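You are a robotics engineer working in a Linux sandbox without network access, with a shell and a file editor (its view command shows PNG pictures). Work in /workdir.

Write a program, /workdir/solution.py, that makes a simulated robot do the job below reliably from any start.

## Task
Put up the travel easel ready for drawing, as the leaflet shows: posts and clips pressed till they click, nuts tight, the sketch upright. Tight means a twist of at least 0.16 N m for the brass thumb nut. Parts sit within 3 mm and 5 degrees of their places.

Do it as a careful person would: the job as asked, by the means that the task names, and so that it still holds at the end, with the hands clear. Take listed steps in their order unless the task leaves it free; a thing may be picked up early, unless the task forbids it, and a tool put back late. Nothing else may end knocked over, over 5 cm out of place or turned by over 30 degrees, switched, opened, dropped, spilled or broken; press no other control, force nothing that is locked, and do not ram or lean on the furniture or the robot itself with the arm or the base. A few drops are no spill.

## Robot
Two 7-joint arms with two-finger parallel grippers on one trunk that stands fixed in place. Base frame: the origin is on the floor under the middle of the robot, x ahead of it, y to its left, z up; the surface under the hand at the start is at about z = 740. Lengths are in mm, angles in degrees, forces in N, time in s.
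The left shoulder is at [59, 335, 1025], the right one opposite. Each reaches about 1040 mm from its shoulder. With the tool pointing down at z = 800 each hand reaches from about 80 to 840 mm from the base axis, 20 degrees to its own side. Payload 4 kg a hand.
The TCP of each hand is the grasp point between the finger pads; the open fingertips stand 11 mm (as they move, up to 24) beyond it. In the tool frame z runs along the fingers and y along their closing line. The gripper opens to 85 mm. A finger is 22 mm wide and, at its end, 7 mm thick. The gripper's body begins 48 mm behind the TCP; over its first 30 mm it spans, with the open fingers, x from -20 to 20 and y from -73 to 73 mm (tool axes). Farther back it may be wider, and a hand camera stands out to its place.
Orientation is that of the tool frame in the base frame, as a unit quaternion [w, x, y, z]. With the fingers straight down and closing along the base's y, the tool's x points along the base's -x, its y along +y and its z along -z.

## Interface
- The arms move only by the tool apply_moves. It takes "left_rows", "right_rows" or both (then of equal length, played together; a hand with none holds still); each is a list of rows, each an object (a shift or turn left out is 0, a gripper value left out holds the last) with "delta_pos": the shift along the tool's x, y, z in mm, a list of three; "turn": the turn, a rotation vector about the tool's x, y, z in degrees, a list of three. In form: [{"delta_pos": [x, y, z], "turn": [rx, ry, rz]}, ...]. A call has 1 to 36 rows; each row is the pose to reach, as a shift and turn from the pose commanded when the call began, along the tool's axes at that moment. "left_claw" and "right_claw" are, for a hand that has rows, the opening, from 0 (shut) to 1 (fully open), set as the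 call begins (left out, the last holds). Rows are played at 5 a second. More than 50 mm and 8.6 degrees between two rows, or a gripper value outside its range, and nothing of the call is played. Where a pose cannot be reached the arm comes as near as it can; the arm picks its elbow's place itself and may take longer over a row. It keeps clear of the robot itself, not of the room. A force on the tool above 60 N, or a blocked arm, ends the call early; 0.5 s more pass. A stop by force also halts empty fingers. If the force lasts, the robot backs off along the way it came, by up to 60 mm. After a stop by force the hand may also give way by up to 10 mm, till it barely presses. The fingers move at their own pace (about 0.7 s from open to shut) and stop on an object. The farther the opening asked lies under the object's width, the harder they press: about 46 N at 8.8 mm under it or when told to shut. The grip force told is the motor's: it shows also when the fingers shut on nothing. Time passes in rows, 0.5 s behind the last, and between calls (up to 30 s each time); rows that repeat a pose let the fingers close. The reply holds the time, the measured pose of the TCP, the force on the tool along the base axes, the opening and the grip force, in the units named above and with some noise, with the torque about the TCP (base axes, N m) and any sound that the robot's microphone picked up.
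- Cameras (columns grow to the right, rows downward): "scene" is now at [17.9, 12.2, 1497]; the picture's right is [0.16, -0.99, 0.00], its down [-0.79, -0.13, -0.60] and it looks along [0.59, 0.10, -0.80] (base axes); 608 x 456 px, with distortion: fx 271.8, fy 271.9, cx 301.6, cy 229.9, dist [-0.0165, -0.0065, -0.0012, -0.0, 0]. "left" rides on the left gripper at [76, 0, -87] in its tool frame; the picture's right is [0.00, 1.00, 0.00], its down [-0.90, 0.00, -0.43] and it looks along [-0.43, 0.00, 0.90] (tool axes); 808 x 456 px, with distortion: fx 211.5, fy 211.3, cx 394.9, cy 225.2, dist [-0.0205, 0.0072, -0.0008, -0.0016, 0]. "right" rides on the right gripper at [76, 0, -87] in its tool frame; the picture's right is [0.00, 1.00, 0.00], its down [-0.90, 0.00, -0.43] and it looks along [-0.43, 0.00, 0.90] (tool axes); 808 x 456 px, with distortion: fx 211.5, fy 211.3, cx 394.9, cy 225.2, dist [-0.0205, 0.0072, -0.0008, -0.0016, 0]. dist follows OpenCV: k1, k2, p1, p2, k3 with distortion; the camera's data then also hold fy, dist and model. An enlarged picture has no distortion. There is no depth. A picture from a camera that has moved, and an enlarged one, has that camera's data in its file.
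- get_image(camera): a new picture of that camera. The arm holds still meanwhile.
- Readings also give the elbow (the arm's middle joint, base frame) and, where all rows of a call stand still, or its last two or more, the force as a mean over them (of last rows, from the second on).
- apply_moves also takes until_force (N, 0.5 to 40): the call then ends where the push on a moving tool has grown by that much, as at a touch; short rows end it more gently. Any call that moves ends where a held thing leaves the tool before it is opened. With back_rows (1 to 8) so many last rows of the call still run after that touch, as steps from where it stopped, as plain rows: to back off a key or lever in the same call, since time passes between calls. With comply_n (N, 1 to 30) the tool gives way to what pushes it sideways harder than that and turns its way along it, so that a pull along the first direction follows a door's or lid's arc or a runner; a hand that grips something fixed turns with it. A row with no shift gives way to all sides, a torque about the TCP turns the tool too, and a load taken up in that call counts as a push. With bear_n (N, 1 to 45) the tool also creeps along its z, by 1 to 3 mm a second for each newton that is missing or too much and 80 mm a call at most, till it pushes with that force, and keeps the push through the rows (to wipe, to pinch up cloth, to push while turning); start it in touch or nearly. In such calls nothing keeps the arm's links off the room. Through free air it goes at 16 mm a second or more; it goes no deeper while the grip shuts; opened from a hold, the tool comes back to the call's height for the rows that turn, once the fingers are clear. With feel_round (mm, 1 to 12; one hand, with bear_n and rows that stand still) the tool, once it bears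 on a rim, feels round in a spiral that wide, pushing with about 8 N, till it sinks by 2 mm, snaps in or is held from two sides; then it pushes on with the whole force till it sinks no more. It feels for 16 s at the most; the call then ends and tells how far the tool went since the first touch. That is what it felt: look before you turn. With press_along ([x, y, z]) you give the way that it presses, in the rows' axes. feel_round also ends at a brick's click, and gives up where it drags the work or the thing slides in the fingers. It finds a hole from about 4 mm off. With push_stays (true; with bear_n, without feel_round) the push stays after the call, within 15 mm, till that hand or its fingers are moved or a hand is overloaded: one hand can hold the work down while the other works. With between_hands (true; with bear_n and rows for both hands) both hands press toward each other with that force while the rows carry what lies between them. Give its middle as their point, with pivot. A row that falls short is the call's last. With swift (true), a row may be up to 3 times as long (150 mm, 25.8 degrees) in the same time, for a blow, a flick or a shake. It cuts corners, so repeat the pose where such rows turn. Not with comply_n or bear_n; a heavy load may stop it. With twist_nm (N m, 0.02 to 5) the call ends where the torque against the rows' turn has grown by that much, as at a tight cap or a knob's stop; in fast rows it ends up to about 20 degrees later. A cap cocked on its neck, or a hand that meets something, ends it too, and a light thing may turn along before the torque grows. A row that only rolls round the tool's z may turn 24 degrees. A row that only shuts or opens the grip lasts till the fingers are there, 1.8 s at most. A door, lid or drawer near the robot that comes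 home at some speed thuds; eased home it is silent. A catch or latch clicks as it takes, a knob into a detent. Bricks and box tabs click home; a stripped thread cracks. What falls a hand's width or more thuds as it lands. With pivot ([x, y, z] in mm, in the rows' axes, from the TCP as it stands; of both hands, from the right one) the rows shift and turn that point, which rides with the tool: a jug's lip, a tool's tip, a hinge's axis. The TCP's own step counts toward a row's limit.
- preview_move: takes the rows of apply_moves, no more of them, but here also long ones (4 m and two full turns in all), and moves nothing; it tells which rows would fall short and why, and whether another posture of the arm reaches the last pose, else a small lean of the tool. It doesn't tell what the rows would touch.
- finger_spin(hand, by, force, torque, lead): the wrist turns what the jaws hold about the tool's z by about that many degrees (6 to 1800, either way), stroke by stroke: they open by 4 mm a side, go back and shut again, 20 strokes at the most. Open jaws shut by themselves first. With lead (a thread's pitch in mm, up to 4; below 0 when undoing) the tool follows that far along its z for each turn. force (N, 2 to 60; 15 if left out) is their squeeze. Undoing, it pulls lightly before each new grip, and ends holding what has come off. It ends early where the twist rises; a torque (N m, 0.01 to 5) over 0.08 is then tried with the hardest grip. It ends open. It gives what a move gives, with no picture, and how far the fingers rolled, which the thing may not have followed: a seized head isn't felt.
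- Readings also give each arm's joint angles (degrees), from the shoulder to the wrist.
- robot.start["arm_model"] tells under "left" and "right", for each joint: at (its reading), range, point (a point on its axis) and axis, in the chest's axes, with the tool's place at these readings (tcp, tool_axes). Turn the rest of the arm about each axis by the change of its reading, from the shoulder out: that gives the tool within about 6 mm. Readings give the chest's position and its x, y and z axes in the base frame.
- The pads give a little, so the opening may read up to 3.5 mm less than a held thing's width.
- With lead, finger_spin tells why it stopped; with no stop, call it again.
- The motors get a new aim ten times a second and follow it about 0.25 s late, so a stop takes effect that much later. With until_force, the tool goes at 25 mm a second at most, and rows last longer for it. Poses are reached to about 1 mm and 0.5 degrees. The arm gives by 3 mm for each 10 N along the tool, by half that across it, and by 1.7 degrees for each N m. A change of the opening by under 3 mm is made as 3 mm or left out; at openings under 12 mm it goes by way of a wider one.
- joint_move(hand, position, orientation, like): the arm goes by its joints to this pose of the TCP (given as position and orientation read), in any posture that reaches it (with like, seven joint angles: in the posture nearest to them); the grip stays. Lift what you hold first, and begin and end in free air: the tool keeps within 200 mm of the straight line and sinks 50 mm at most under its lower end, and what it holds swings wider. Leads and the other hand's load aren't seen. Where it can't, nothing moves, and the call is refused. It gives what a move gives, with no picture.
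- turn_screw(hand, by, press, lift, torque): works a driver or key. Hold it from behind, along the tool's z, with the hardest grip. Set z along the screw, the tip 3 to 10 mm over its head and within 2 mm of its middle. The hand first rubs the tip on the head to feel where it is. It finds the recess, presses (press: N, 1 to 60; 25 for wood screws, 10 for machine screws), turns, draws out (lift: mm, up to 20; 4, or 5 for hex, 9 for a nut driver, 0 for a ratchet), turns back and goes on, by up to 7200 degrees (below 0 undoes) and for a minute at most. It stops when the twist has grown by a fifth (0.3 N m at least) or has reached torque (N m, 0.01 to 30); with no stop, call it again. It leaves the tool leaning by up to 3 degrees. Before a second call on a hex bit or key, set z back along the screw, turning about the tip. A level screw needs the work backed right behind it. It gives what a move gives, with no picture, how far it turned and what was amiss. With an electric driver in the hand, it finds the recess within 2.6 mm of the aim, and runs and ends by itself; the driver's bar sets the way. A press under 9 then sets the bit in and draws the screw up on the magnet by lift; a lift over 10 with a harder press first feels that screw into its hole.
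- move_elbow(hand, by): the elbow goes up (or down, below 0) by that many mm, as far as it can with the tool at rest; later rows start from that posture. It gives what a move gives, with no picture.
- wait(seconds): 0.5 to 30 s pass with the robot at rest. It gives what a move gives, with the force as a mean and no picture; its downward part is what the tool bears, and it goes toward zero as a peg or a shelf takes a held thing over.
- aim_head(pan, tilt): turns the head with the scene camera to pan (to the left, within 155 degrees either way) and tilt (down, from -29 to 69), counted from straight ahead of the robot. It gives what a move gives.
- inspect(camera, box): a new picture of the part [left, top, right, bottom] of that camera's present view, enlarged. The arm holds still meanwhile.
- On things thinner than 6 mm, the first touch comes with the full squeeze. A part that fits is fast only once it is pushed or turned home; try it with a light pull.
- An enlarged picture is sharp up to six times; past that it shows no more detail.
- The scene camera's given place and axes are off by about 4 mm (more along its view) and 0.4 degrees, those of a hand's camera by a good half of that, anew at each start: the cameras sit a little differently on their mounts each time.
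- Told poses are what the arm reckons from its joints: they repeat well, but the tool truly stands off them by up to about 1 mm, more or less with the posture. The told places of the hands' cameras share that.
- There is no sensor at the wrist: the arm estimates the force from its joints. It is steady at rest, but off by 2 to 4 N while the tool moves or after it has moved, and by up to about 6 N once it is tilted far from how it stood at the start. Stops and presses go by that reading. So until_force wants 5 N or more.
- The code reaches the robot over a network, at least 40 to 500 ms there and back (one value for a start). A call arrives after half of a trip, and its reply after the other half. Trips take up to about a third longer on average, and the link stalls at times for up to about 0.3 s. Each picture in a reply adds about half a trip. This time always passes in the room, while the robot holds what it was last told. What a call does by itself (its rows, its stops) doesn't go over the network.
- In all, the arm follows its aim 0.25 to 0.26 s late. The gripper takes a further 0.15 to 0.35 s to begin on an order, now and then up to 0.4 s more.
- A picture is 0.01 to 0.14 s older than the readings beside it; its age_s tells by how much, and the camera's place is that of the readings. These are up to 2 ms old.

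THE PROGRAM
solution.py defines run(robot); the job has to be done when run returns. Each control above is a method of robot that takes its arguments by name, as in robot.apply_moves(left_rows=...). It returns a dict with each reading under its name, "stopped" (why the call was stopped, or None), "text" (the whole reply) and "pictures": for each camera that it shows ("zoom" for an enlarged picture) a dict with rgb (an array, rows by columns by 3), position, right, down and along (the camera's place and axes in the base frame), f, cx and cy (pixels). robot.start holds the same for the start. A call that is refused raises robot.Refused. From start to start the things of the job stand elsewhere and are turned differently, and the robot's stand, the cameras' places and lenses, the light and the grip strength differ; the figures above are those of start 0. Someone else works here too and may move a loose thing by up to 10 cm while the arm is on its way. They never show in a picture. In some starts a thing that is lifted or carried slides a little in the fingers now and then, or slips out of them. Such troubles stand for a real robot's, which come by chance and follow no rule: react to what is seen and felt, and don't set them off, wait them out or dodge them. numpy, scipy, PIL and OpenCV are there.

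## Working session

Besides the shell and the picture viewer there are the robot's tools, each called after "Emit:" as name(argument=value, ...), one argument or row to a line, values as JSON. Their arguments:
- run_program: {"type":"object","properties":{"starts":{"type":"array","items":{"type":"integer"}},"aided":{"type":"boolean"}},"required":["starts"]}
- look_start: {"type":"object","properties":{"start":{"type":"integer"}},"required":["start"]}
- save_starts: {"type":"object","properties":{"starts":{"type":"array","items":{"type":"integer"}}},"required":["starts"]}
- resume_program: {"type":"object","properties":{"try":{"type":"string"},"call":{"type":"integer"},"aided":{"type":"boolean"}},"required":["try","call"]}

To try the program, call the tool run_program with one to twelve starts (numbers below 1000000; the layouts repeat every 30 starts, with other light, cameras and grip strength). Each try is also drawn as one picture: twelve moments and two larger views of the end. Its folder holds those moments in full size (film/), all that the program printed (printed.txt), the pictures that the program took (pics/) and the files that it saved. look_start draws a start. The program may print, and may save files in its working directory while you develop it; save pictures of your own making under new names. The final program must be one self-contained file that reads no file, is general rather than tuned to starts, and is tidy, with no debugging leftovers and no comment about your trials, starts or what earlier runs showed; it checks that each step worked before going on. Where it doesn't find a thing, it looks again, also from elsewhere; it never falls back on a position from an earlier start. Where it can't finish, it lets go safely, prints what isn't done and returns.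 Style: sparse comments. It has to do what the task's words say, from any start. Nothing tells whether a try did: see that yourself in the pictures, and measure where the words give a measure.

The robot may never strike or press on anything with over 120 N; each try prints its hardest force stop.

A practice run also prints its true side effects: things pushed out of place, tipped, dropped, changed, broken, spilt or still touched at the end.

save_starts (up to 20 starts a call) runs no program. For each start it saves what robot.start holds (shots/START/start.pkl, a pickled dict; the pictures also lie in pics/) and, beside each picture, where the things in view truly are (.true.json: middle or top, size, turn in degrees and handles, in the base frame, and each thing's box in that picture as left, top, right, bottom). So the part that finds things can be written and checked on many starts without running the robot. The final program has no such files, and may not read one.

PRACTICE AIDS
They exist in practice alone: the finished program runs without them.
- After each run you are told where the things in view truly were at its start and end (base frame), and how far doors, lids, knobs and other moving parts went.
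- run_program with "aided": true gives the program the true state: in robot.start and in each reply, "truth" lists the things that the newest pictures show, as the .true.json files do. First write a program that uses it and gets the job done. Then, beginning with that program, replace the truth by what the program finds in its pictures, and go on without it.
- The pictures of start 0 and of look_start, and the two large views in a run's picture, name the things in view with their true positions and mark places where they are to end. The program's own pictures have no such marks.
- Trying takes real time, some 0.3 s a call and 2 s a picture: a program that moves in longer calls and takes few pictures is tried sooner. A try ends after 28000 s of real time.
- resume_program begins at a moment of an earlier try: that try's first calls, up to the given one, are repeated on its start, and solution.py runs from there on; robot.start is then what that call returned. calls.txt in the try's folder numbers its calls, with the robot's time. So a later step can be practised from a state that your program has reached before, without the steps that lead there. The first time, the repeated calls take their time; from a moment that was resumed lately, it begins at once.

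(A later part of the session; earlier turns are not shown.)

```bash
cd /workdir/dev; cat a_geom.py b_models.py
```

```text
"""Puts up the travel easel as its leaflet shows.

Every part is known as a small solid model. A part is found by its colour and outline, and its
pose is then fitted to the edges in enlarged hand-camera pictures: before it is gripped, in the
hand next to its seat, and once more after it was let go. Lengths are in mm, angles in degrees.
"""
import collections
import contextlib
import functools
import itertools
import re

import cv2
import numpy as np
from scipy.optimize import least_squares
from scipy.spatial import ConvexHull, cKDTree
from scipy.spatial.transform import Rotation

X, Y, Z = np.eye(3)
TABLE = 740.0


class Trouble(Exception):
    """A step did not work and may be tried again."""


# ---------------------------------------------------------------- poses (4 x 4 matrices)

def unit(v):
    v = np.asarray(v, float)
    return v / (np.linalg.norm(v, axis=-1, keepdims=True) + 1e-12)


def pose(place=(0, 0, 0), rotvec=(0, 0, 0)):
    T = np.eye(4)
    T[:3, :3] = Rotation.from_rotvec(rotvec, degrees=True).as_matrix()
    T[:3, 3] = place
    return T


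def shift(x=0.0, y=0.0, z=0.0):
    T = np.eye(4)
    T[:3, 3] = x, y, z
    return T


def turn(axis, angle):
    return pose(rotvec=np.multiply(axis, angle))


def frame(place, y, z):
    T = shift(*place)
    T[:3, 2] = unit(z)
    T[:3, 0] = unit(np.cross(y, z))
    T[:3, 1] = np.cross(T[:3, 2], T[:3, 0])
    return T


def inv(T):
    return np.linalg.inv(T)


def carry(T, points):
    return np.asarray(points, float) @ T[:3, :3].T + T[:3, 3]


def moved(T, by):
    return shift(*by) @ T


def rotvec(T):
    return Rotation.from_matrix(T[:3, :3]).as_rotvec(degrees=True)


def apart(A, B):
    """Distance and angle between two poses."""
    return np.linalg.norm(A[:3, 3] - B[:3, 3]), np.linalg.norm(rotvec(inv(A) @ B))


def angle(a, b):
    return np.degrees(np.arccos(np.clip(np.sum(unit(a) * unit(b), -1), -1, 1)))


def heading(v):
    return np.degrees(np.arctan2(v[1], v[0]))


def swing(a, b):
    """The shortest turn from direction a to direction b, as a rotation vector."""
    return unit(np.cross(a, b)) * angle(a, b)


def blend(A, B, step, turn_step=8.0, laps=0):
    """Poses from A (left out) to B; laps adds whole turns about the z axis."""
    tip = swing(A[:3, 2], B[:3, 2])
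    roll = rotvec(inv(pose(rotvec=tip) @ A) @ B)[2] + 360 * laps
    way = B[:3, 3] - A[:3, 3]
    n = int(max(np.linalg.norm(way) / step, np.hypot(np.linalg.norm(tip), roll) / turn_step)) + 1
    poses = []
    for t in np.arange(1, n + 1) / n:
        T = pose(rotvec=tip * t) @ A @ turn(Z, roll * t)
        T[:3, 3] = A[:3, 3] + way * t
        poses.append(T)
    return poses


# ---------------------------------------------------------------- solid models

def box(x, y, z):
    return np.array(list(itertools.product(x, y, z)), float)


def square(half, z):
    return box((-half, half), (-half, half), (z,))


def oblong(x, y, z):
    return np.array([[x[0], y[0], z], [x[1], y[0], z], [x[1], y[1], z], [x[0], y[1], z]], float)


def circle(radius, z, at=(0, 0), n=20):
    a = np.arange(n) * 2 * np.pi / n
    return np.c_[at[0] + radius * np.cos(a), at[1] + radius * np.sin(a), np.full(n, z)]


def lathe(*rings, at=(0, 0), n=20):
    return np.vstack([circle(radius, z, at, n) for radius, z in rings])


def prism(outline, x):
    """An outline in y and z, drawn out along x."""
    return np.array([(u, y, z) for u in x for y, z in outline], float)


class Shape:
    """Convex solids, each with a tint, and the rims of holes (outline, outward normal) in them."""

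    def __init__(self, solids, rims=(), step=1.2):
        self.solids = [np.asarray(corners, float) for corners, _ in solids]
        self.tints = [tint for _, tint in solids]
        self.corners = np.vstack(self.solids)
        self.middle = (self.corners.min(0) + self.corners.max(0)) / 2
        self.radius = np.linalg.norm(self.corners - self.middle, axis=1).max()
        self.hulls = [ConvexHull(corners) for corners in self.solids]
        self.faces = [h.equations[np.unique(h.equations.round(3) + 0.0, axis=0, return_index=True)[1]]
                      for h in self.hulls]
        self.planes = np.vstack(self.faces)
        self.first = np.cumsum([0] + [len(f) for f in self.faces[:-1]])
        self.rims, self.step = rims, step

    @staticmethod
    def union(members):
        solids = [(carry(T, corners), tint) for shape, T in members
                  for corners, tint in zip(shape.solids, shape.tints)]
        rims = [(carry(T, outline), T[:3, :3] @ normal) for shape, T in members for outline, normal in shape.rims]
        return Shape(solids, rims, 1.5)

    def depth(self, points):
        """How far outside the shape the points lie, at least; below 0 they are inside."""
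        d = points @ self.planes[:, :3].T + self.planes[:, 3]
        return np.maximum.reduceat(d, self.first, axis=1).min(1)

    def hides(self, eye, points, swell=-0.15):
        a = points @ self.planes[:, :3].T + self.planes[:, 3] - swell
        b = self.planes[:, :3] @ eye + self.planes[:, 3] - swell
        t = a / np.where(a == b, 1e-9, a - b)
        enter = np.where(a > 0, np.where(b < 0, t, 9), 0)
        leave = np.where(b > 0, np.where(a < 0, t, -9), 1)
        return (np.maximum.reduceat(enter, self.first, axis=1)
                < np.minimum.reduceat(leave, self.first, axis=1)).any(1)

    def edges(self):
        """Rows of point, direction, the normals of the two faces, and the solid (-1: a rim)."""
        lines = []
        for k, hull in enumerate(self.hulls):
            normals = hull.equations[:, :3]
            for i, neighbours in enumerate(hull.neighbors):
                for c, j in enumerate(neighbours):
                    if j > i and normals[i] @ normals[j] < 0.9999:
                        a, b = hull.points[np.delete(hull.simplices[i], c)]
                        lines.append((a, b, normals[i], normals[j], k))
        for outline, normal in self.rims:
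            for a, b in zip(outline, np.roll(outline, 1, 0)):
                lines.append((a, b, normal, unit(outline.mean(0) - (a + b) / 2), -1))
        rows = []
        for a, b, n1, n2, k in lines:
            n = max(1, round(np.linalg.norm(b - a) / self.step))
            rows += [[*(a + (b - a) * t), *unit(b - a), *n1, *n2, k] for t in (np.arange(n) + 0.5) / n]
        rows = np.array(rows)
        across = unit(rows[:, 6:9] - rows[:, 9:12]) * 0.5
        buried = np.minimum(self.depth(rows[:, :3] + across), self.depth(rows[:, :3] - across)) < -0.02
        return rows[~buried | (rows[:, 12] < 0)]

    @functools.cache
    def skin(self, spacing):
        """Rows of point, normal and solid, spread over the outer surface."""
        rows = []
        for k, hull in enumerate(self.hulls):
            for triangle, plane in zip(hull.points[hull.simplices], hull.equations):
                apex = np.argmin(np.linalg.norm(np.roll(triangle, 1, 0) - np.roll(triangle, 2, 0), axis=1))
                a, b, c = np.roll(triangle, -apex, 0)
                for t in np.linspace(0, 1, int(np.linalg.norm(b - a) / spacing * 1.5) + 2):
                    line = np.linspace(a + t * (b - a), a + t * (c - a),
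                                       int(t * np.linalg.norm(c - b) / spacing * 1.5) + 2)
                    rows.append(np.c_[line, np.tile([*plane[:3], k], (len(line), 1))])
        rows = np.vstack(rows)
        rows = rows[self.depth(rows[:, :3] + 0.1 * rows[:, 3:6]) > 0]
        cell = np.c_[np.round(rows[:, :3] / spacing), np.round(rows[:, 3:6])] + 0.0
        return rows[np.unique(cell, axis=0, return_index=True)[1]]

    def rests(self):
        """The poses in which the shape can lie on a level top, with its middle over the origin."""
        centre = np.average([(s.min(0) + s.max(0)) / 2 for s in self.solids], 0,
                            [h.volume for h in self.hulls])
        hull, rests = ConvexHull(self.corners), []
        for plane in hull.equations:
            if any(angle(-T[2, :3], plane[:3]) < 20 for T in rests):
                continue
            T = pose(rotvec=swing(plane[:3], -Z) if plane[2] < 0.9999 else 180 * X)
            points = carry(T, self.corners)
            foot = points[points[:, 2] < points[:, 2].min() + 0.05, :2]
            rim = ConvexHull(foot, qhull_options='QJ').equations
            weight = carry(T, centre)
            if -(rim[:, :2] @ weight[:2] + rim[:, 2]).max() > 0.03 * (weight[2] - points[:, 2].min()):
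                rests.append(moved(T, -np.r_[carry(T, self.middle)[:2], points[:, 2].min()]))
        return rests


# ---------------------------------------------------------------- the parts
# The easel's frame lies on the table between the four sockets: x to the right, y to the back.

SLOPE = 25.0
DECK = 22.0
POST_X, POST_Y = 115.0, 68.0
SHORT_RISE = 30.0
TALL_RISE = SHORT_RISE + 2 * POST_Y * np.tan(np.radians(SLOPE))
COLLAR = 30.0
RAMP = shift(z=DECK + (SHORT_RISE + TALL_RISE) / 2) @ turn(X, SLOPE)
STUD_Y, ARM_THICK, LEDGE_THICK = -67.3, 15.6, 18.0
FACE = RAMP @ shift(0, STUD_Y + 20, ARM_THICK)
NOTCH_X, NOTCH_Y = 65.0, 150.0


def post_shape(rise, collar):
    top = shift(z=rise) @ turn(X, SLOPE)
    lean = np.tan(np.radians(SLOPE))
    neck = [(x, y, rise + y * lean - 2.4) for x in (-10, 10) for y in (-10, 10)]
    crown = carry(top, box((-8.5, 8.5), (-9.5, 9.5), (0,)))
    solids = [(np.vstack([square(10, 0), neck, crown]), 'wood'),
              (np.vstack([square(7, 0), square(7, -13.4), square(5, -16.1)]), 'wood'),
              (carry(top, lathe((4.04, 0), (4.04, 8.5), (2.3, 10.2), n=16)), 'pale')]
    if collar:
        solids.append((box((-13, 13), (-10, 10), (0, COLLAR)), 'wood'))
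    return Shape(solids, step=0.8)


def base_shape():
    solids = [(box((x - 13, x + 13), (-90, 90), (3, DECK)), 'wood') for x in (-POST_X, POST_X)]
    solids += [(box((-102, 102), (y - 8.8, y + 8.8), (7, 17)), 'wood') for y in (-72, 72)]
    solids += [(box((x - 1, x + 1), (-70, 70), (0, 3)), None) for x in (-POST_X, POST_X)]
    solids.append((box((128, 200), (-90, 16), (3, DECK)), 'wood'))
    rims = [oblong((x - 7.3, x + 7.3), (y - 7.3, y + 7.3), DECK)
            for x in (-POST_X, POST_X) for y in (-POST_Y, POST_Y)]
    rims += [oblong((169.4, 184.6), (-35.6, 5.6), DECK), circle(15.3, DECK, (177, -66))]
    return Shape(solids, [(rim, Z) for rim in rims], step=1.5)


def rail_shape():
    rims = [(oblong((x - 10.7, x + 10.7), (-10.7, 10.7), z), side * Z)
            for x in (-POST_X, POST_X) for z, side in ((0, -1), (12, 1))]
    return Shape([(box((-133, 133), (-17, 17), (0, 12)), 'wood')], rims)


def arm_shape():
    solids = [(box((-10, 10), (-91, 97), (0, ARM_THICK)), 'wood'),
              (lathe((3, ARM_THICK), (3, 43.2), (2.3, 44), at=(0, STUD_Y), n=12), 'brass')]
    return Shape(solids, [(circle(4.6, 0, (0, y)), -Z) for y in (-75, 75)])


def ledge_shape():
    solids = [(box((-140, 140), (-22, 20), (0, LEDGE_THICK)), 'wood'),
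              (box((-98, 98), (-22, -17), (LEDGE_THICK, 25)), 'wood')]
    return Shape(solids, [(circle(3.8, z, (x, 0)), side * Z)
                          for x in (-POST_X, POST_X) for z, side in ((0, -1), (LEDGE_THICK, 1))])


def board_shape():
    solids = [(box((-140, 140), (0, NOTCH_Y), (0, 6)), 'pale')]
    for low, high in (((-140, -85.5), (-140, -89)), ((-44.5, 44.5), (-41, 41)), ((85.5, 140), (89, 140))):
        solids.append((np.vstack([box(low, (NOTCH_Y,), (0, 6)), box(high, (157,), (0, 6))]), 'pale'))
    solids += [(box((x - 5, x + 5), (27, 116), (-8, 0)), 'wood') for x in (-98.5, 98.5)]
    return Shape(solids, step=2.0)


def clip_shape():
    solids = [(box((-20, 20), (0, 1.6), (-9.5, 9.5)), 'black')]
    for side in (-1, 1):
        wall = [(0, 7.9), (0, 9.5), (-19.2, 7.9), (-19.2, 9.5)]
        flare = [(-19.2, 7.9), (-19.2, 9.5), (-24.8, 10.5), (-24.8, 12.1)]
        solids += [(prism(np.multiply(part, (1, side)), (-20, 20)), 'black') for part in (wall, flare)]
    return Shape(solids, step=0.8)


def pencil_shape():
    along = turn(Y, 90) @ turn(Z, 30)
    return Shape([(carry(along, lathe((4, -86), (4, 68), n=6)), 'green'),
                  (carry(along, lathe((3.5, 68), (1, 82), n=12)), 'pale'),
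                  (carry(along, lathe((1, 82), (0.3, 86), n=6)), None)])


def holder_shape():
    rims = [(oblong((x - 7.6, x + 7.6), (-7.6, 7.6), 20), Z) for x in (-72, -24, 24, 72)]
    return Shape([(box((-96, 96), (-22, 22), (0, 20)), 'pale')], rims, step=1.5)


SHAPES = {
    'base': base_shape(),
    'tall post': post_shape(TALL_RISE, True),
    'short post': post_shape(SHORT_RISE, False),
    'rail': rail_shape(),
    'arm': arm_shape(),
    'ledge': ledge_shape(),
    'nut': Shape([(lathe((7.5, 3), (11.9, 5), (11.9, 13)), 'brass'), (lathe((7.5, 0), (7.5, 3)), 'brass')],
                 [(circle(3.3, 0), -Z), (circle(3.3, 13), Z)], step=0.8),
    'board': board_shape(),
    'pad': Shape([(box((-105, 105), (0, 148), (0, 9)), 'white')], step=2.0),
    'clip': clip_shape(),
    'bottle': Shape([(lathe((13, 0), (14.5, 2), (14.5, 7)), 'black'), (lathe((14.5, 7), (14.5, 31)), None),
                     (lathe((14.5, 31), (14.5, 38), (12, 43), (8, 45.7)), 'sepia'),
                     (lathe((10.1, 45.7), (10.1, 58), (5, 60)), 'white'),
                     (lathe((5, 60), (3, 72), n=12), 'white')], step=1.0),
    'eraser': Shape([(np.vstack([box((-7, 7), (-19, 19), (1, 25)), box((-6, 6), (-20, 20), (1, 25)),
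                                box((-6, 6), (-19, 19), (0, 26))]), 'blue')], step=0.8),
    'pencil': pencil_shape(),
    'holder': holder_shape(),
    'cradle': Shape([(box((x - 5, x + 5), y, z), 'pale') for x in (-45, 45)
                     for y, z in (((-15, 15), (0, 12)), ((-8, -5), (12, 19)), ((5, 8), (12, 19)))]
                    + [(box((-40, 40), (-10, 10), (0, 3)), 'pale')]),
    'rack': Shape([(box((-75, 75), (-76, 16), (0, 6)), None)]
                  + [(box((-75, 75), (y - 3, y + 3), (6, 28)), 'pale') for y in (-65, -46, -11, 5)], step=3),
    'leaflet': Shape([(carry(turn(X, 60), box((-210, 210), (0, 300), (0, 3))), 'white'),
                      (box((-209, 209), (4, 180), (0, 3)), None),
                      (prism([(8, 3), (172, 3), (140, 235)], (-128, 128)), None)], step=4),
}
UPRIGHT = turn(X, 90)
RIDERS = {
    'rack': [('board', shift(z=6) @ UPRIGHT), ('pad', shift(0, -51, 6) @ UPRIGHT)],
    'holder': [('tall post', shift(x, 0, 20)) for x in (-24, 24)],
    'cradle': [('pencil', shift(4, 0, 15.7))],
}


MOUNT = frame((75.6, 0, -86), (-0.9027, 0, -0.4303), (-0.4303, 0, 0.9027))


def fingertip(width):
    """How far the fingertips stand beyond the TCP at this opening."""
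    return np.sqrt(57.13 ** 2 - (min(width, 85) / 2 - 4.93) ** 2) - 32.4


def open_pads():
    """The edges of the open finger pads that the hand's camera sees free of the linkage."""
    tip = fingertip(85)
    arc = [(6 + 5 * np.cos(a), tip - 5 + 5 * np.sin(a)) for a in np.radians([0, 22.5, 45, 67.5, 90])]
    outline = [(x * side, z) for x, z in [(11, tip - 30), *arc] for side in (-1, 1)]
    pads = Shape([([(x, side * y, z) for x, z in outline for y in (42.7, 49.3)], 'black')
                  for side in (-1, 1)], step=0.5)
    x, _, z = pads.edges[:, :3].T
    pads.edges = pads.edges[(z > tip - 9) | (x < -10.9) & (z > tip - 29)]
    return pads


@functools.cache
def gripper(width, cameras=True):
    """The gripper at an opening, with the wrist and what stands out from it, in the tool's frame."""
    tip, gap = fingertip(width), width / 2
    arc = [(6 + 5 * np.cos(a), tip - 5 + 5 * np.sin(a)) for a in np.radians([0, 45, 90])]
    pad = [(x * side, y, z) for x, z in [(11, tip - 38), *arc] for side in (-1, 1) for y in (gap, gap + 6.6)]
    finger = prism([(gap + 6, tip - 5), (gap + 10, tip - 10), (gap + 15, tip - 32), (gap + 6, tip - 38)], (-8, 8))
    knuckle = prism([(gap + 6, tip - 38), (gap + 15, tip - 30), (gap + 30, tip - 47), (gap + 31, tip - 55),
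                     (62 + width / 14, -66 - width / 4), (30, -95)], (-14, 14))
    link = prism([(gap + 3, tip - 42), (gap + 13, tip - 42), (20, -80), (6, -72)], (-20, 20))
    solids = [np.multiply(part, (1, side, 1)) for part in (pad, finger, knuckle, link) for side in (-1, 1)]
    solids.append(np.vstack([box((-22, 22), (-38, 38), (-56,)), lathe((45, -100), (47, -360), n=8)]))
    if cameras:
        solids += [box((-60, -30), (-22, 22), (-128, -82)), box((40, 95), (-17, 17), (-118, -80)),
                   box((0, 84), (-47, 47), (-165, -130))]
    return Shape([(solid, 'black') for solid in solids])


# ---------------------------------------------------------------- how the parts are held

def yaws(count):
    return [turn(Z, 360 * k / count) for k in range(count)]


def grips(points, spans, bites, leans=60, toward=-Z, rolls=(np.eye(4),), skews=(), makeshift=False):
    """Rows for Grips. spans: closing line and width; bites: how far the fingertips go past the point."""
    rows = []
    for point, (line, width), lean, bite, side, roll, skew in itertools.product(
            points, spans, range(-leans, leans + 1, 15), bites, (1, -1), rolls, (0, *skews)):
        T = roll @ frame(point, side * line, carry(turn(line, lean), toward)) @ turn(X, skew)
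        cost = 0.15 * (bites[0] - bite) + 0.02 * np.linalg.norm(np.subtract(point, points[0])) + 0.25 * abs(skew)
        rows.append((T @ shift(z=bite - fingertip(width)), width, abs(lean), makeshift or skew != 0, cost + 2 * makeshift))
    return rows


class Grips:
    """Tool poses in a part's frame, each with the width between the pads and a cost.

    A makeshift grip only serves to fetch a part that lies awkwardly and to set it down elsewhere.
    """

    def __init__(self, *groups):
        self.poses, self.widths, self.leans, self.makeshift, self.costs = map(np.array, zip(*itertools.chain(*groups)))


def round_spans(width):
    return [(T[:3, 0], width) for T in yaws(12)[:6]]


PENCIL_ROLLS = [turn(X, roll) for roll in (0, -30, 30, -60, 60, -15, 15)]
GRIPS = {
    'tall post': Grips(grips([(0, 0, 64)], [(X, 20), (Y, 20)], (11, 6, 3), 135, skews=(-15, 15))),
    'short post': Grips(grips([(0, 0, 15)], [(X, 20), (Y, 20)], (9, 6, 3), 135, skews=(-15, 15))),
    'rail': Grips(grips([(x, 0, 6) for x in (0, -28, 28, -56, 56, -84, 84)], [(Y, 34)], (4.3, 2.6, 0.5), 45)),
    'arm': Grips(grips([(0, y, 7.5) for y in (0, -25, 25, 50)], [(X, 20)], (5.5, 4, 2, 0), 45, skews=(-12, 12)),
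                 grips([(0, STUD_Y, 33)], [(Y, 6)], (3.5,), makeshift=True)),
    'ledge': Grips(grips([(x, -1, 9) for x in (0, -36, 36, -72, 72)], [(Y, 42)], (7, 5, 3), 45)),
    'nut': Grips(grips([(0, 0, 8)], round_spans(23.6), (5.5, 2.5, 0.5), 45),
                 grips([(0, 0, 5)], round_spans(23.6), (3, 0.5), 45, Z, makeshift=True)),
    'board': Grips(grips([(0, 135, 3)], [(Z, 6)], (4,), 45, -Y)),
    'pad': Grips(grips([(0, 126, 4.5)], [(Z, 9)], (4,), 45, -Y)),
    'clip': Grips(grips([(0, 2.5, z) for z in (-8, 8)], [(X, 40)], (7.5,), 90, -Y, skews=(-12, 12)),
                  grips([(0, -14, z) for z in (-4, 4)], [(X, 40)], (7.5, 4), 60, Y, makeshift=True),
                  grips([(x, -5, 0) for x in (-12, 12)], [(Z, 19)], (6,), 90, -Y, makeshift=True)),
    'eraser': Grips(grips([(0, 0, 21)], [(X, 14), (Y, 40)], (5, 3, 0), 45),
                    grips([(0, 0, 17)], [(Y, 40)], (3, 1), 75, makeshift=True)),
    'bottle': Grips(grips([(0, 0, 32)], round_spans(29), (7, 3))),
    'pencil': Grips(grips([(x, 0, 0) for x in (0, -20, 20)], [(Y, 7)], (4.5, 2.2), 30, rolls=PENCIL_ROLLS)),
}
# Turns that suit a part's seat as well, that leave its shape as it is, and that leave it much alike from afar.
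SAME = {'rail': yaws(2), 'nut': yaws(12), 'bottle': yaws(12), 'eraser': yaws(2),
        'clip': [np.eye(4), turn(Y, 180)], 'pencil': PENCIL_ROLLS}
FLIPS = [np.eye(4)] + [turn(axis, 180) for axis in (X, Y, Z)]
TWINS = dict(SAME, rail=FLIPS, eraser=FLIPS, pencil=[turn(X, 60 * k) for k in range(6)])
ALIKE = {'tall post': yaws(4), 'short post': yaws(4) + [turn(X, 180) @ T for T in yaws(4)],
         'arm': yaws(2), 'ledge': yaws(2), 'pencil': yaws(2), 'cradle': yaws(2),
         'clip': [turn(X, 90 * k) for k in range(4)]}
```

```bash
cd /workdir/dev; cat c_vision.py d_search.py e_robot.py
```

```text
# ---------------------------------------------------------------- seeing

def ramp(x, low, high):
    return np.clip((x - low) / (high - low), 0, 1)


class View:
    """An enlarged picture, with its camera's pose and the colour of the table top in it."""

    def __init__(self, picture, place, grey):
        self.place, self.f = place, picture['f']
        self.centre = np.array([picture['cx'], picture['cy']])
        self.size = np.array(picture['rgb'].shape[1::-1])
        self.image = cv2.GaussianBlur(picture['rgb'].astype(np.float32), (0, 0), 0.8) / np.float32(grey)
        self.blockers = []

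    def project(self, points):
        c = (points - self.place[:3, 3]) @ self.place[:3, :3]
        depth = np.maximum(c[..., 2], 1)
        return self.centre + self.f * c[..., :2] / depth[..., None], depth

    def inside(self, uv, rim=3):
        return ((uv > rim) & (uv < self.size - 1 - rim)).all(-1)

    def rays(self, uv):
        return np.c_[(uv - self.centre) / self.f, np.ones(len(uv))] @ self.place[:3, :3].T

    @staticmethod
    def read(image, uv):
        flat = np.float32(uv).reshape(-1, 2)
        grid = np.resize(flat, (len(flat) // 1000 + 1, 1000, 2))
        values = cv2.remap(image, grid, None, cv2.INTER_LINEAR, borderMode=cv2.BORDER_REPLICATE)
        return values.reshape(-1, *image.shape[2:])[:len(flat)].reshape(*uv.shape[:-1], *image.shape[2:])

    def tints(self):
        """For each tint, how much every pixel looks like it."""
        r, g, b = np.moveaxis(np.log(self.image + 0.04), 2, 0)
        red, yellow = r - g, g - b
        light = self.image.mean(2)
        warm = ramp(red + yellow, 0.12, 0.26) * ramp(light, 0.1, 0.2)
        ruddy = red - 0.68 * yellow
        plain = ramp(np.abs(red) + np.abs(yellow), 0.3, 0.18)
        bare = plain * ramp(light, 0.6, 0.75) * ramp(light, 1.6, 1.4)
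        ground = (cv2.blur(bare * light, (201, 201)) + 0.02) / (cv2.blur(bare, (201, 201)) + 0.02)
        black = ramp(self.image.max(2) / ground, 0.62, 0.46)
        return {
            'wood': warm * ramp(ruddy, -0.05, 0.02),
            'pale': warm * ramp(ruddy, 0.08, 0.01) * ramp(yellow, 0.95, 0.7),
            'brass': ramp(yellow - 1.3 * np.abs(red), 0.2, 0.4) * ramp(yellow + 0.2 * ramp(light, 1.1, 1.4), 0.45, 0.65),
            'blue': ramp(-red - yellow, 0.25, 0.45) * ramp(-yellow, 0.05, 0.15),
            'green': ramp(-red, 0.15, 0.3) * ramp(yellow, -0.05, 0.05),
            'black': black,
            'sepia': ramp(light / ground, 0.7, 0.5) * ramp(red, 0.12, 0.3),
            'white': plain * ramp(light, 0.6, 1.5),
            'clutter': 1 - plain * (1 - black) * ramp(light, 1.5, 1.3),
        }

    def grain(self):
        """The edges in the picture, as vectors of up to unit length at twice their angle."""
        scale = 8 * (self.image.mean(2, keepdims=True) + 0.35)
        u, v = (cv2.Sobel(self.image, -1, *order) / scale for order in ((1, 0), (0, 1)))
        u, v = (1.6 * change - 0.6 * change.mean(2, keepdims=True) for change in (u, v))
        return np.dstack([(u * u - v * v).sum(2), (2 * u * v).sum(2)]) / ((u * u + v * v).sum(2, keepdims=True) + 1e-3)

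    def seen(self, points, things):
        """Which points lie in the picture and behind none of the things (shape, pose, swell)."""
        free = self.inside(self.project(points)[0])
        eye = self.place[:3, 3]
        rays = unit(points - eye)
        for shape, T, swell in [*things, *self.blockers]:
            to = carry(T, shape.middle) - eye
            near = free & (to @ to - (rays @ to) ** 2 < (shape.radius + 5) ** 2)
            if near.any():
                back = inv(T)
                free[near] = ~shape.hides(carry(back, eye), carry(back, points[near]), swell)
        return free


def camera_pose(picture):
    return frame(picture['position'], picture['down'], picture['along'])


def table_grey(picture):
    """The commonest colour on the table top."""
    view = View(picture, camera_pose(picture), (1, 1, 1))
    uv = view.project(box(range(320, 800, 16), range(-450, 500, 16), (TABLE,)))[0]
    colours = view.read(view.image, uv[view.inside(uv)]) + 1
    logs = np.log(colours)
    traits = np.c_[np.diff(logs) / 0.05, logs[:, 1] / 0.2]
    likeness = np.exp(-((traits[:, None] - traits) ** 2).sum(2))
    alike = colours[likeness[likeness.sum(1).argmax()] > 0.1]
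    return alike.mean(0) * np.percentile(alike[:, 1], 70) / alike[:, 1].mean()


def stitch(pictures):
    """One picture from enlarged ones that a camera took from the same place."""
    f = pictures[0]['f']
    spans = np.array([[(np.array(corner) - (p['cx'], p['cy'])) * f / p['f']
                       for corner in ((0, 0), p['rgb'].shape[1::-1])] for p in pictures])
    low, high = spans.min((0, 1)), spans.max((0, 1))
    rgb = np.zeros((*(high - low).astype(int)[::-1], 3), np.uint8)
    for p, span in zip(pictures, spans):
        cv2.warpAffine(p['rgb'], np.c_[np.eye(2) * f / p['f'], span[0] - low], rgb.shape[1::-1], rgb,
                       borderMode=cv2.BORDER_TRANSPARENT)
    return dict(pictures[0], rgb=rgb, cx=-low[0], cy=-low[1])


def visible_edges(view, shape, T, others):
    """Rows of shape.edges that the view shows, which are outline, their inward side and their spacing."""
    rows = shape.edges
    to_eye = unit(carry(inv(T), view.place[:3, 3]) - rows[:, :3])
    first, second = (to_eye * rows[:, 6:9]).sum(1), (to_eye * rows[:, 9:12]).sum(1)
    rim = rows[:, 12] < 0
    outline = ~rim & (first * second < 0)
    crease = ~rim & (np.minimum(first, second) > 0.12) & ((rows[:, 6:9] * rows[:, 9:12]).sum(1) < 0.5)
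    keep = np.flatnonzero(outline | crease | rim & (first > 0.15))
    keep = keep[view.inside(view.project(carry(T, rows[keep, :3]))[0])]
    thinning = max((len(keep) + 1) / 700, 1)
    length = np.cumsum(np.linalg.norm(np.cross(to_eye[keep], rows[keep, 3:6]), axis=1)) / thinning
    keep = keep[np.diff(np.floor(length), prepend=-1) > 0]
    keep = keep[view.seen(carry(T, rows[keep, :3]), [(shape, T, -0.15), *others])]
    inward = np.where((first < second)[:, None], -rows[:, 6:9], -rows[:, 9:12])
    return rows[keep], outline[keep], inward[keep], shape.step * thinning


def find_edges(view, shape, T, others, reach):
    """Looks across each visible edge for its trace in the picture, up to reach mm away.

    Gives the points, the planes through the camera in which they are seen, their weights,
    the size of a pixel there, whether they are outline, and their spacing.
    """
    rows, outline, inward, spacing = visible_edges(view, shape, T, others)
    if len(rows) < 4:
        return np.zeros((0, 3)), np.zeros((0, 4)), *np.zeros((3, 0)), 0
    points = carry(T, rows[:, :3])
    uv, depth = view.project(points)
    along = unit(view.project(points + rows[:, 3:6] @ T[:3, :3].T)[0] - uv)
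    across = along[:, ::-1] * [1, -1]
    across[((view.project(points + inward @ T[:3, :3].T)[0] - uv) * across).sum(1) > 0] *= -1
    span = np.clip(reach * view.f / depth, 3.0, 45)
    k = np.arange(-int(span.max()) - 3, int(span.max()) + 4)
    line = uv[:, None] + k[:, None] * across[:, None]
    colour = sum(view.read(view.image, line + side * along[:, None]) for side in (-1.5, 0, 1.5)) / 3
    change = np.gradient(colour, axis=1)
    light = change.mean(2, keepdims=True)
    contrast = np.sqrt(light[..., 0] ** 2 + 2.5 * ((change - light) ** 2).sum(2))
    strength = contrast / (colour.mean(2) + 0.35)
    own = np.zeros_like(contrast)
    for solid in np.unique(rows[outline, 12]).astype(int):
        if shape.tints[solid]:
            mine = outline & (rows[:, 12] == solid)
            own[mine] = view.read(view.tints[shape.tints[solid]], line[mine])
    leaving = np.clip(np.roll(own, 3, 1) - np.roll(own, -3, 1), 0, 1)
    peak = (contrast >= np.roll(contrast, 1, 1)) & (contrast > np.roll(contrast, -1, 1))
    peak &= (strength > 0.012) & (np.abs(k) <= span[:, None])
    merit = peak * np.sqrt(np.minimum(strength, 0.08)) * (1 + 2.5 * leaving) * np.exp(-(k / span[:, None]) ** 2)
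    n, best = np.arange(len(rows)), merit.argmax(1).clip(1, len(k) - 2)
    before, at, after = (contrast[n, best + d] for d in (-1, 0, 1))
    offset = k[best] + np.clip(0.5 * (before - after) / np.minimum(before - 2 * at + after, -1e-9), -0.5, 0.5)
    trace = uv + offset[:, None] * across
    normal = unit(np.cross(view.rays(trace), view.rays(trace + across[:, ::-1] * [1, -1])))
    weight = (merit.max(1) > 0) * np.where(outline | (rows[:, 12] < 0), 1.0, 0.35)
    return rows[:, :3], np.c_[normal, -normal @ view.place[:3, 3]], weight, depth / view.f, outline, spacing


def sweep(view, shape, T, others, spans, axes, count=3):
    """The poses round T at which the view's edges run most like the shape's; spans as a fit's give."""
    rows = visible_edges(view, shape, T, others)[0]
    if len(rows) < 8:
        return []
    rows = rows[::len(rows) // 160 + 1]
    points = carry(T, rows[:, :3])
    uv, depth = view.project(points)
    u, v = unit(view.project(points + rows[:, 3:6] @ T[:3, :3].T)[0] - uv).T
    points = carry(inv(axes), points)
    steps = np.repeat([1.5, np.degrees(1.5 / np.linalg.norm(points - points.mean(0), axis=1).max())], 3)
    counts = np.minimum(np.round(np.divide(spans, steps)), [14, 14, 14, 6, 6, 6]).astype(int)
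    cells = np.array(list(itertools.product(*(range(-n, n + 1) for n in counts))))
    changes = cells * np.divide(spans, np.maximum(counts, 1))
    turns = Rotation.from_rotvec(changes[:, 3:], degrees=True).as_matrix()
    placed = carry(axes, points @ turns.transpose(0, 2, 1) + changes[:, None, :3])
    grain = cv2.GaussianBlur(view.grain, (0, 0), max(0.8 * view.f / np.median(depth), 0.8))
    runs = np.c_[v * v - u * u, -2 * u * v]
    scores = np.maximum((view.read(grain, view.project(placed)[0]) * runs).sum(2), 0)
    scores, poses = np.sqrt(scores + 0.02) @ (np.maximum(runs @ runs.T, 0) ** 2).sum(1) ** -0.5, []
    for _ in range(count):
        best = scores.argmax()
        poses.append(axes @ pose(changes[best, :3], changes[best, 3:]) @ inv(axes) @ T)
        scores[np.abs(cells - cells[best])[:, :3].max(1) < 3] = 0
    return poses


class Fit:
    """A pose fitted to edges.

    Support is the share of them that was found where it should be. Evidence is their length,
    less half of those that were missed: it tells between quite different poses of one part.
    """

    def __init__(self, shape, T, view, others=(), give=(5, 5, 5, 5, 5, 5), axes=None, reach=3.0):
        """give: how far the pose may shift along and turn about the axes (a pose; else the room's).

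        A seventh unknown lets the outline swell or shrink a little, as blur makes it do.
        """
        axes = shift(*carry(T, shape.middle)) if axes is None else axes
        others = [(s, at, 0.6) for s, at in others]
        start, change = T, np.zeros(7)
        self.support = self.evidence = 0.0
        for search in (reach, reach * 0.7, max(reach * 0.4, 1.5), 1.2, 0.9):
            points, planes, weight, pixel, outline, spacing = find_edges(view, shape, T, others, search)
            if np.count_nonzero(weight) < 8:
                break
            normals = planes[:, :3] @ axes[:3, :3]
            for _ in range(5):
                placed = carry(T, points)
                miss = (placed * planes[:, :3]).sum(1) + planes[:, 3] + change[6] * outline
                scale = np.hypot(search * 0.3, pixel * 0.7)
                trust = weight / (1 + (miss / scale) ** 2) ** 2 / (0.25 ** 2 + pixel ** 2) * min(40 / weight.sum(), 1)
                J = np.c_[normals, np.radians(np.cross(carry(inv(axes), placed), normals)), outline]
                prior = np.diag(1 / np.square([*give, 0.12]))
                change -= np.linalg.solve(J.T * trust @ J + prior, J.T @ (trust * miss) + prior @ change)
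                T = axes @ pose(change[:3], change[3:6]) @ inv(axes) @ start
            close = (weight > 0) & (np.abs(miss) < np.hypot(0.4, 1.2 * pixel))
            counts = np.where(weight == 0.35, 0.35, 1)
            facing = counts[:, None] * (planes[:, :3] @ T[:3, :3]) ** 4
            weakest = ((close @ facing + 1) / (facing.sum(0) + 1)).min()
            self.support = 0.6 * (close @ counts) / counts.sum() + 0.4 * weakest
            self.evidence = spacing * (1.5 * close - 0.5).sum()
        self.pose, self.change = T, change[:6]
        self.tint = tint_match(shape, T, view, others)
        self.score = self.support * self.tint
        self.good = self.tint > 0.12 and self.support > (0.55 if self.tint > 0.3 else 0.85)


def tint_match(shape, T, view, others):
    """The share of the shape's visible surface that has its tint."""
    rows = shape.skin(max(2.0, round(shape.radius / 25)))
    points = carry(T, rows[:, :3])
    facing = np.flatnonzero((unit(view.place[:3, 3] - points) * (rows[:, 3:6] @ T[:3, :3].T)).sum(1) > 0.3)
    facing = facing[::len(facing) // 400 + 1]
    facing = facing[view.seen(points[facing], [(shape, T, -0.15), *others])]
    hits = [view.read(view.tints[shape.tints[solid]], view.project(points[facing[rows[facing, 6] == solid]])[0])
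            for solid in np.unique(rows[facing, 6]).astype(int) if shape.tints[solid]]
    return float(np.concatenate(hits).mean()) if hits else 0.0


def paint(canvas, outlines, value=1):
    for points in outlines:
        hull = cv2.convexHull(np.float32(np.clip(points, -1e4, 1e4)))
        cv2.fillConvexPoly(canvas, np.int32(hull * 8), value, shift=3)


def unexplained(view, things, piled):
    """The view's tints, less what the known things cover; where things may be piled, less only their own."""
    covers = collections.defaultdict(lambda: np.zeros(view.image.shape[:2], np.uint8))
    for k, (shape, T, *_) in enumerate([*things, *view.blockers]):
        for solid, tint in zip(shape.solids, shape.tints):
            uv, depth = view.project(carry(T, solid))
            if depth.min() > 5:
                paint(covers[tint if piled and k < len(things) else None], [uv])
                paint(covers['clutter'], [uv])
    return {name: tint * (1 - cv2.dilate(covers[name] | covers[None], np.ones((3, 3))))
            for name, tint in view.tints.items()}


class Search:
    """Slides and turns the outline of a shape, lying as in rest, over the tints of a view."""

    def __init__(self, view, tints, shape, rest):
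        self.view, self.tints, self.shape, self.rest = view, tints, shape, rest
        self.names = sorted(set(shape.tints) - {None})
        self.foreign = 'white' if self.names == ['white'] else 'clutter'
        corners = carry(rest, shape.corners)
        self.height, self.width = np.ptp(corners[:, 2]), np.hypot(*corners[:, :2].T).max()
        self.level = TABLE + corners[:, 2].min() + self.height / 2

    def stencil(self, T, origin, pixel, half):
        """Weights on the level through origin: for each tint inside the outline, for clutter round it."""
        eye = self.view.place[:3, 3]
        rays = [carry(T, solid) - eye for solid in self.shape.solids]
        labels = np.zeros((2 * half + 1, 2 * half + 1), np.uint8)
        for k in np.argsort([-np.linalg.norm(r.sum(0)) / len(r) for r in rays]):
            shadow = eye + rays[k] * (origin[2] - eye[2]) / rays[k][:, 2:] - origin
            tint = self.shape.tints[k]
            paint(labels, [shadow[:, :2] / pixel + half], self.names.index(tint) + 1 if tint else 9)
        layers = [np.float32(labels == k + 1) for k in range(len(self.names))]
        area = max(sum(layer.sum() for layer in layers), 1)
        ring = np.float32(cv2.dilate(labels, np.ones((5, 5))) > 0) - (labels > 0)
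        return [layer / area for layer in layers] + [ring * -0.7 / max(ring.sum(), 1)]

    def scan(self, x, y, cell, pixel, yaws):
        """The peaks (score, x, y, yaw) within cell pixels of a spot."""
        origin, eye = np.array([x, y, self.level]), self.view.place[:3, 3]
        slant = min(np.hypot(*(origin - eye)[:2]) / (eye[2] - self.level), 2)
        half = int((self.width * 1.15 + self.height * slant / 1.6) / pixel) + 3
        steps = np.arange(-cell - half, cell + half + 1) * pixel
        uv = np.float32(self.view.project(origin + np.dstack(np.meshgrid(steps, steps, 0)))[0])
        maps = [cv2.remap(self.tints[name], uv, None, cv2.INTER_LINEAR) for name in self.names + [self.foreign]]
        best, best_yaw = np.zeros((2, 2 * cell + 1, 2 * cell + 1))
        for yaw in yaws:
            weights = self.stencil(pose((x, y, TABLE), Z * yaw) @ self.rest, origin, pixel, half)
            if any(w.sum() > 0.15 and m.sum() < 0.25 * np.count_nonzero(w) for m, w in zip(maps, weights)):
                break
            score = sum(cv2.matchTemplate(m, w, cv2.TM_CCORR) for m, w in zip(maps, weights))
            best_yaw[score > best] = yaw
            best = np.maximum(best, score)
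        return [(best[r, c], x + (c - cell) * pixel, y + (r - cell) * pixel, best_yaw[r, c])
                for r, c in np.argwhere((best > 0.1) & (best == cv2.dilate(best, np.ones((7, 7)))))]

    def best(self, area, headings=(0, 360), count=8):
        """The likeliest poses, with their scores, in an area given by its x and y limits."""
        pixel = np.clip(self.shape.radius / 20, 2.2, 10)
        cell = int(np.clip(9000 / self.height, 16 * pixel + 70, 300) / pixel / 2)
        yaw_step = 120 * pixel / self.width
        yaws = np.arange(*headings, yaw_step)
        spots = itertools.product(*(np.arange(low, high, 2 * cell * pixel) + cell * pixel for low, high in area))
        peaks = sorted((peak for x, y in spots for peak in self.scan(x, y, cell, pixel, yaws)), reverse=True)
        found = []
        for _, x, y, yaw in peaks[:count + 2]:
            finer = self.scan(x, y, 9, pixel / 2.5, yaw + np.linspace(-1, 1, 9) * yaw_step)
            found += sorted(finer)[-1:]
        return [(score, pose((x, y, TABLE), Z * yaw) @ self.rest) for score, x, y, yaw in sorted(found)[::-1][:count]]


# ---------------------------------------------------------------- the arms

UPPER_ARM, FOREARM, WRIST = 420.8, 314.3, 309.5
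DOWN = turn(Y, 180)
HOVER = 70.0


class Rig:
    """The robot's calls and its latest readings. Catches are clicks heard and nuts come tight."""

    def __init__(self, robot):
        self.robot, self.last = robot, robot.start
        self.lenses = robot.start['pictures']
        self.greys = {name: table_grey(picture) for name, picture in self.lenses.items()}
        self.catches = 0

    def call(self, method, **arguments):
        try:
            reply = getattr(self.robot, method)(**arguments)
        except self.robot.Refused as refusal:
            raise Trouble(f'{method} was refused: {refusal}')
        if 'left_position' in reply:
            self.last = reply
        self.catches += bool(re.search(r'heard.*(snap|click)|rose to the torque', reply['text']))
        return reply

    def enlarge(self, camera, middle, zoom):
        size = np.array(self.lenses[camera]['rgb'].shape[1::-1])
        half = size / 2 / np.clip(zoom, 1.01, 6)
        middle = np.clip(middle, half, size - half)
        corners = np.r_[middle - half, middle + half].round().astype(int)
        return self.call('inspect', camera=camera, box=corners.tolist())['pictures']['zoom']


class Hand:
    def __init__(self, rig, name):
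        self.rig, self.name = rig, name
        self.side = 1 if name == 'left' else -1
        self.shoulder = np.add(rig.last['chest position'], (59, 335.3 * self.side, 0))
        self.home = pose((400, 570 * self.side, 1030), Z * (180 + 9 * self.side)) @ DOWN
        self.mount = MOUNT
        self.thing = self.held = None
        self.idle_force = np.zeros(3)

    def reading(self, name):
        return self.rig.last[f'{self.name}_{name}']

    @property
    def pose(self):
        w, x, y, z = self.reading('orientation')
        return pose(self.reading('position'), Rotation.from_quat([x, y, z, w]).as_rotvec(degrees=True))

    @property
    def width(self):
        return self.reading('width')

    def posture(self, T):
        """Stretch of the arm, lean of the upper arm, bend of the wrist and roll of the last joint."""
        z = T[..., :3, 2]
        line = T[..., :3, 3] - WRIST * z - self.shoulder
        stretch, way = np.linalg.norm(line, axis=-1, keepdims=True), unit(line)
        along = (UPPER_ARM ** 2 - FOREARM ** 2 + stretch ** 2) / (2 * stretch)
        elbow = way * along + unit(Z - way * way[..., 2:]) * np.sqrt(np.maximum(UPPER_ARM ** 2 - along ** 2, 0))
        axis = np.cross(line - elbow, z)
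        roll = np.degrees(np.arctan2((axis * T[..., :3, 0]).sum(-1), -(axis * T[..., :3, 1]).sum(-1)))
        return stretch[..., 0], angle(way, Z) - angle(way, elbow), angle(line - elbow, z), -roll * self.side

    def strain(self, T):
        """A cost that grows toward the limits of the arm and of the room, and is infinite beyond them."""
        stretch, lean, bend, roll = self.posture(T)
        wrist = T[..., :3, 3] - WRIST * T[..., :3, 2]
        aside = np.abs(wrist[..., 1])
        trunk = np.hypot(np.maximum(wrist[..., 0], 0), np.maximum(aside - 330, 0))
        other = np.hypot(wrist[..., 0] - 120, wrist[..., 1] + self.shoulder[1])
        shares = np.array([ramp(stretch, 680, 727), ramp(stretch, 380, 290), ramp(lean, 18, 3), ramp(bend, 95, 112),
                           0.7 * ramp(bend, 25, 5), ramp(np.abs(roll), 120, 165),
                           ramp(trunk, 260, 125), ramp(aside, 610, 690), 0.9 * ramp(other, 200, 90)])
        return np.where(shares.max(0) < 1, 2 * (shares ** 2).sum(0), np.inf)

    def within_reach(self, T, lean=3):
        """The pose, shifted level till the arm is neither stretched nor its upper half near upright."""
        line = T[:3, 3] - WRIST * T[:3, 2] - self.shoulder
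        out, elbow = np.hypot(*line[:2]), carry(turn(Y, lean), Z * UPPER_ARM)
        near, far, beyond = np.sqrt(np.maximum(np.square([290, 727, FOREARM]) - (line[2] - [0, 0, elbow[2]]) ** 2, 0))
        return moved(T, np.r_[line[:2], 0] * (np.clip(out, max(near, elbow[0] + beyond), far) / out - 1))

    def drifted(self, limit):
        """Whether the arm has left its usual posture, with the elbow up, by more than this angle."""
        joints = self.reading('joint angles')
        return joints[1] < 3 or abs(joints[2]) > limit or abs(joints[4]) > 120

    def rows(self, poses):
        rows, back, last = [], inv(self.pose), np.zeros(3)
        for T in poses:
            short = rotvec(back @ T)
            last = min(short, short - 360 * unit(short), key=lambda way: np.linalg.norm(way - last))
            rows.append({'delta_pos': (back @ T)[:3, 3].tolist(), 'turn': last.tolist()})
        return rows

    def reaches(self, poses):
        rows = self.rows(poses[::-(len(poses) // 36 + 1)][::-1])
        return 'short' not in self.rig.call('preview_move', **{f'{self.name}_rows': rows})['text']

    def move(self, poses, width=None, **how):
        """One call through the poses."""
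        if width is not None:
            how[f'{self.name}_claw'] = float(np.clip(width / 85, 0, 1))
        reply = self.rig.call('apply_moves', **{f'{self.name}_rows': self.rows(poses)}, **how)
        if self.thing and 'left the tool' in reply['text']:
            lost, self.thing = self.thing, None
            lost.upset = True
            if lies(lost.shape, lost.last):
                lost.last = laid(lost.shape, self.pose @ self.held)
            raise Trouble(f'the {lost.kind} slipped out')
        return reply

    def follow(self, poses, width=None):
        """Goes through the poses in free air."""
        for start in range(0, len(poses), 20):
            part = poses[start:start + 20]
            stopped = self.move(part + part[-1:], width)['stopped']
            if not stopped and 2.5 < apart(self.pose, part[-1])[0] < 30:
                stopped = self.move(blend(self.pose, part[-1], 10) + part[-1:])['stopped']
            self.idle_force = np.array(self.reading('wrist_force'))
            distance, twist = apart(self.pose, part[-1])
            if stopped or distance > 8 or twist > 4:
                raise Trouble(f'the {self.name} hand stopped short: {stopped}')

    def line(self, T, width=None, step=30):
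        self.follow(blend(self.pose, T, step), width)

    def feel(self, T, force, slow=0):
        """Goes straight to T, slowly at both ends, or till it meets this force; gives what is left."""
        start = self.pose
        length = np.linalg.norm(T[:3, 3] - start[:3, 3])
        marks = [0]
        while marks[-1] < length:
            gentle = marks[-1] < slow or marks[-1] > length - 10
            marks.append(min(marks[-1] + (1.5 if gentle else max(4, length / 18)), length))
        poses = []
        for mark in marks[1:] + marks[-1:]:
            poses.append(start @ pose(rotvec=rotvec(inv(start) @ T) * min(mark / 8, mark / length + 0.5, 1)))
            poses[-1][:3, 3] += (T[:3, 3] - start[:3, 3]) * mark / length
        self.move(poses, until_force=force)
        return (T[:3, 3] - self.pose[:3, 3]) @ unit(T[:3, 3] - start[:3, 3])

    def press(self, way, force, **how):
        """Pushes along a direction with this force, and keeps the push; gives how far it went."""
        start = self.pose
        self.move([start] * 6, bear_n=float(np.clip(force - self.idle_force @ way, 1, 45)),
                  press_along=(way @ start[:3, :3]).tolist(), **how)
        return (self.pose - start)[:3, 3] @ way

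    def withdraw(self):
        self.line(self.within_reach(self.pose @ shift(z=-HOVER)), step=15)

    def untangle(self, T):
        """Goes to a pose by the joints, into the usual posture."""
        x, y, z, w = Rotation.from_matrix(T[:3, :3]).as_quat()
        self.rig.call('joint_move', hand=self.name, position=T[:3, 3].tolist(), orientation=[w, x, y, z],
                      like=[-35, 20, 0, 88, 0, 72, 26])

    def jaws(self, width):
        return self.move([self.pose], width)

    def look(self, points):
        """An enlarged picture of the points."""
        place, lens = self.pose @ self.mount, self.rig.lenses[self.name]
        size = np.array(lens['rgb'].shape[1::-1])
        seen = carry(inv(place), points)
        uv = np.clip(lens['f'] * seen[:, :2] / np.maximum(seen[:, 2:], 1) + (lens['cx'], lens['cy']), 0, size)
        picture = self.rig.enlarge(self.name, (uv.min(0) + uv.max(0)) / 2, (size / (np.ptp(uv, axis=0) + 16)).min())
        view = View(picture, place, self.rig.greys[self.name])
        view.blockers = [(gripper(round(self.width), False), self.pose, 1.5)]
        return view

    def calibrate(self):
        """Finds how the camera sits on the hand from the open fingers in its picture."""
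        pads = open_pads()
        view = self.look(carry(self.pose, np.vstack([pads.corners, pads.corners + 15 * Z])))
        view.place, view.blockers, T = MOUNT, [], np.eye(4)
        for reach in (7, 1.5):
            fit = Fit(pads, T, view, give=(4, 4, 4, 0.25, 0.25, 0.25), axes=MOUNT, reach=reach)
            T = fit.pose
        self.mount = inv(T) @ MOUNT
        return fit.support > 0.7
```

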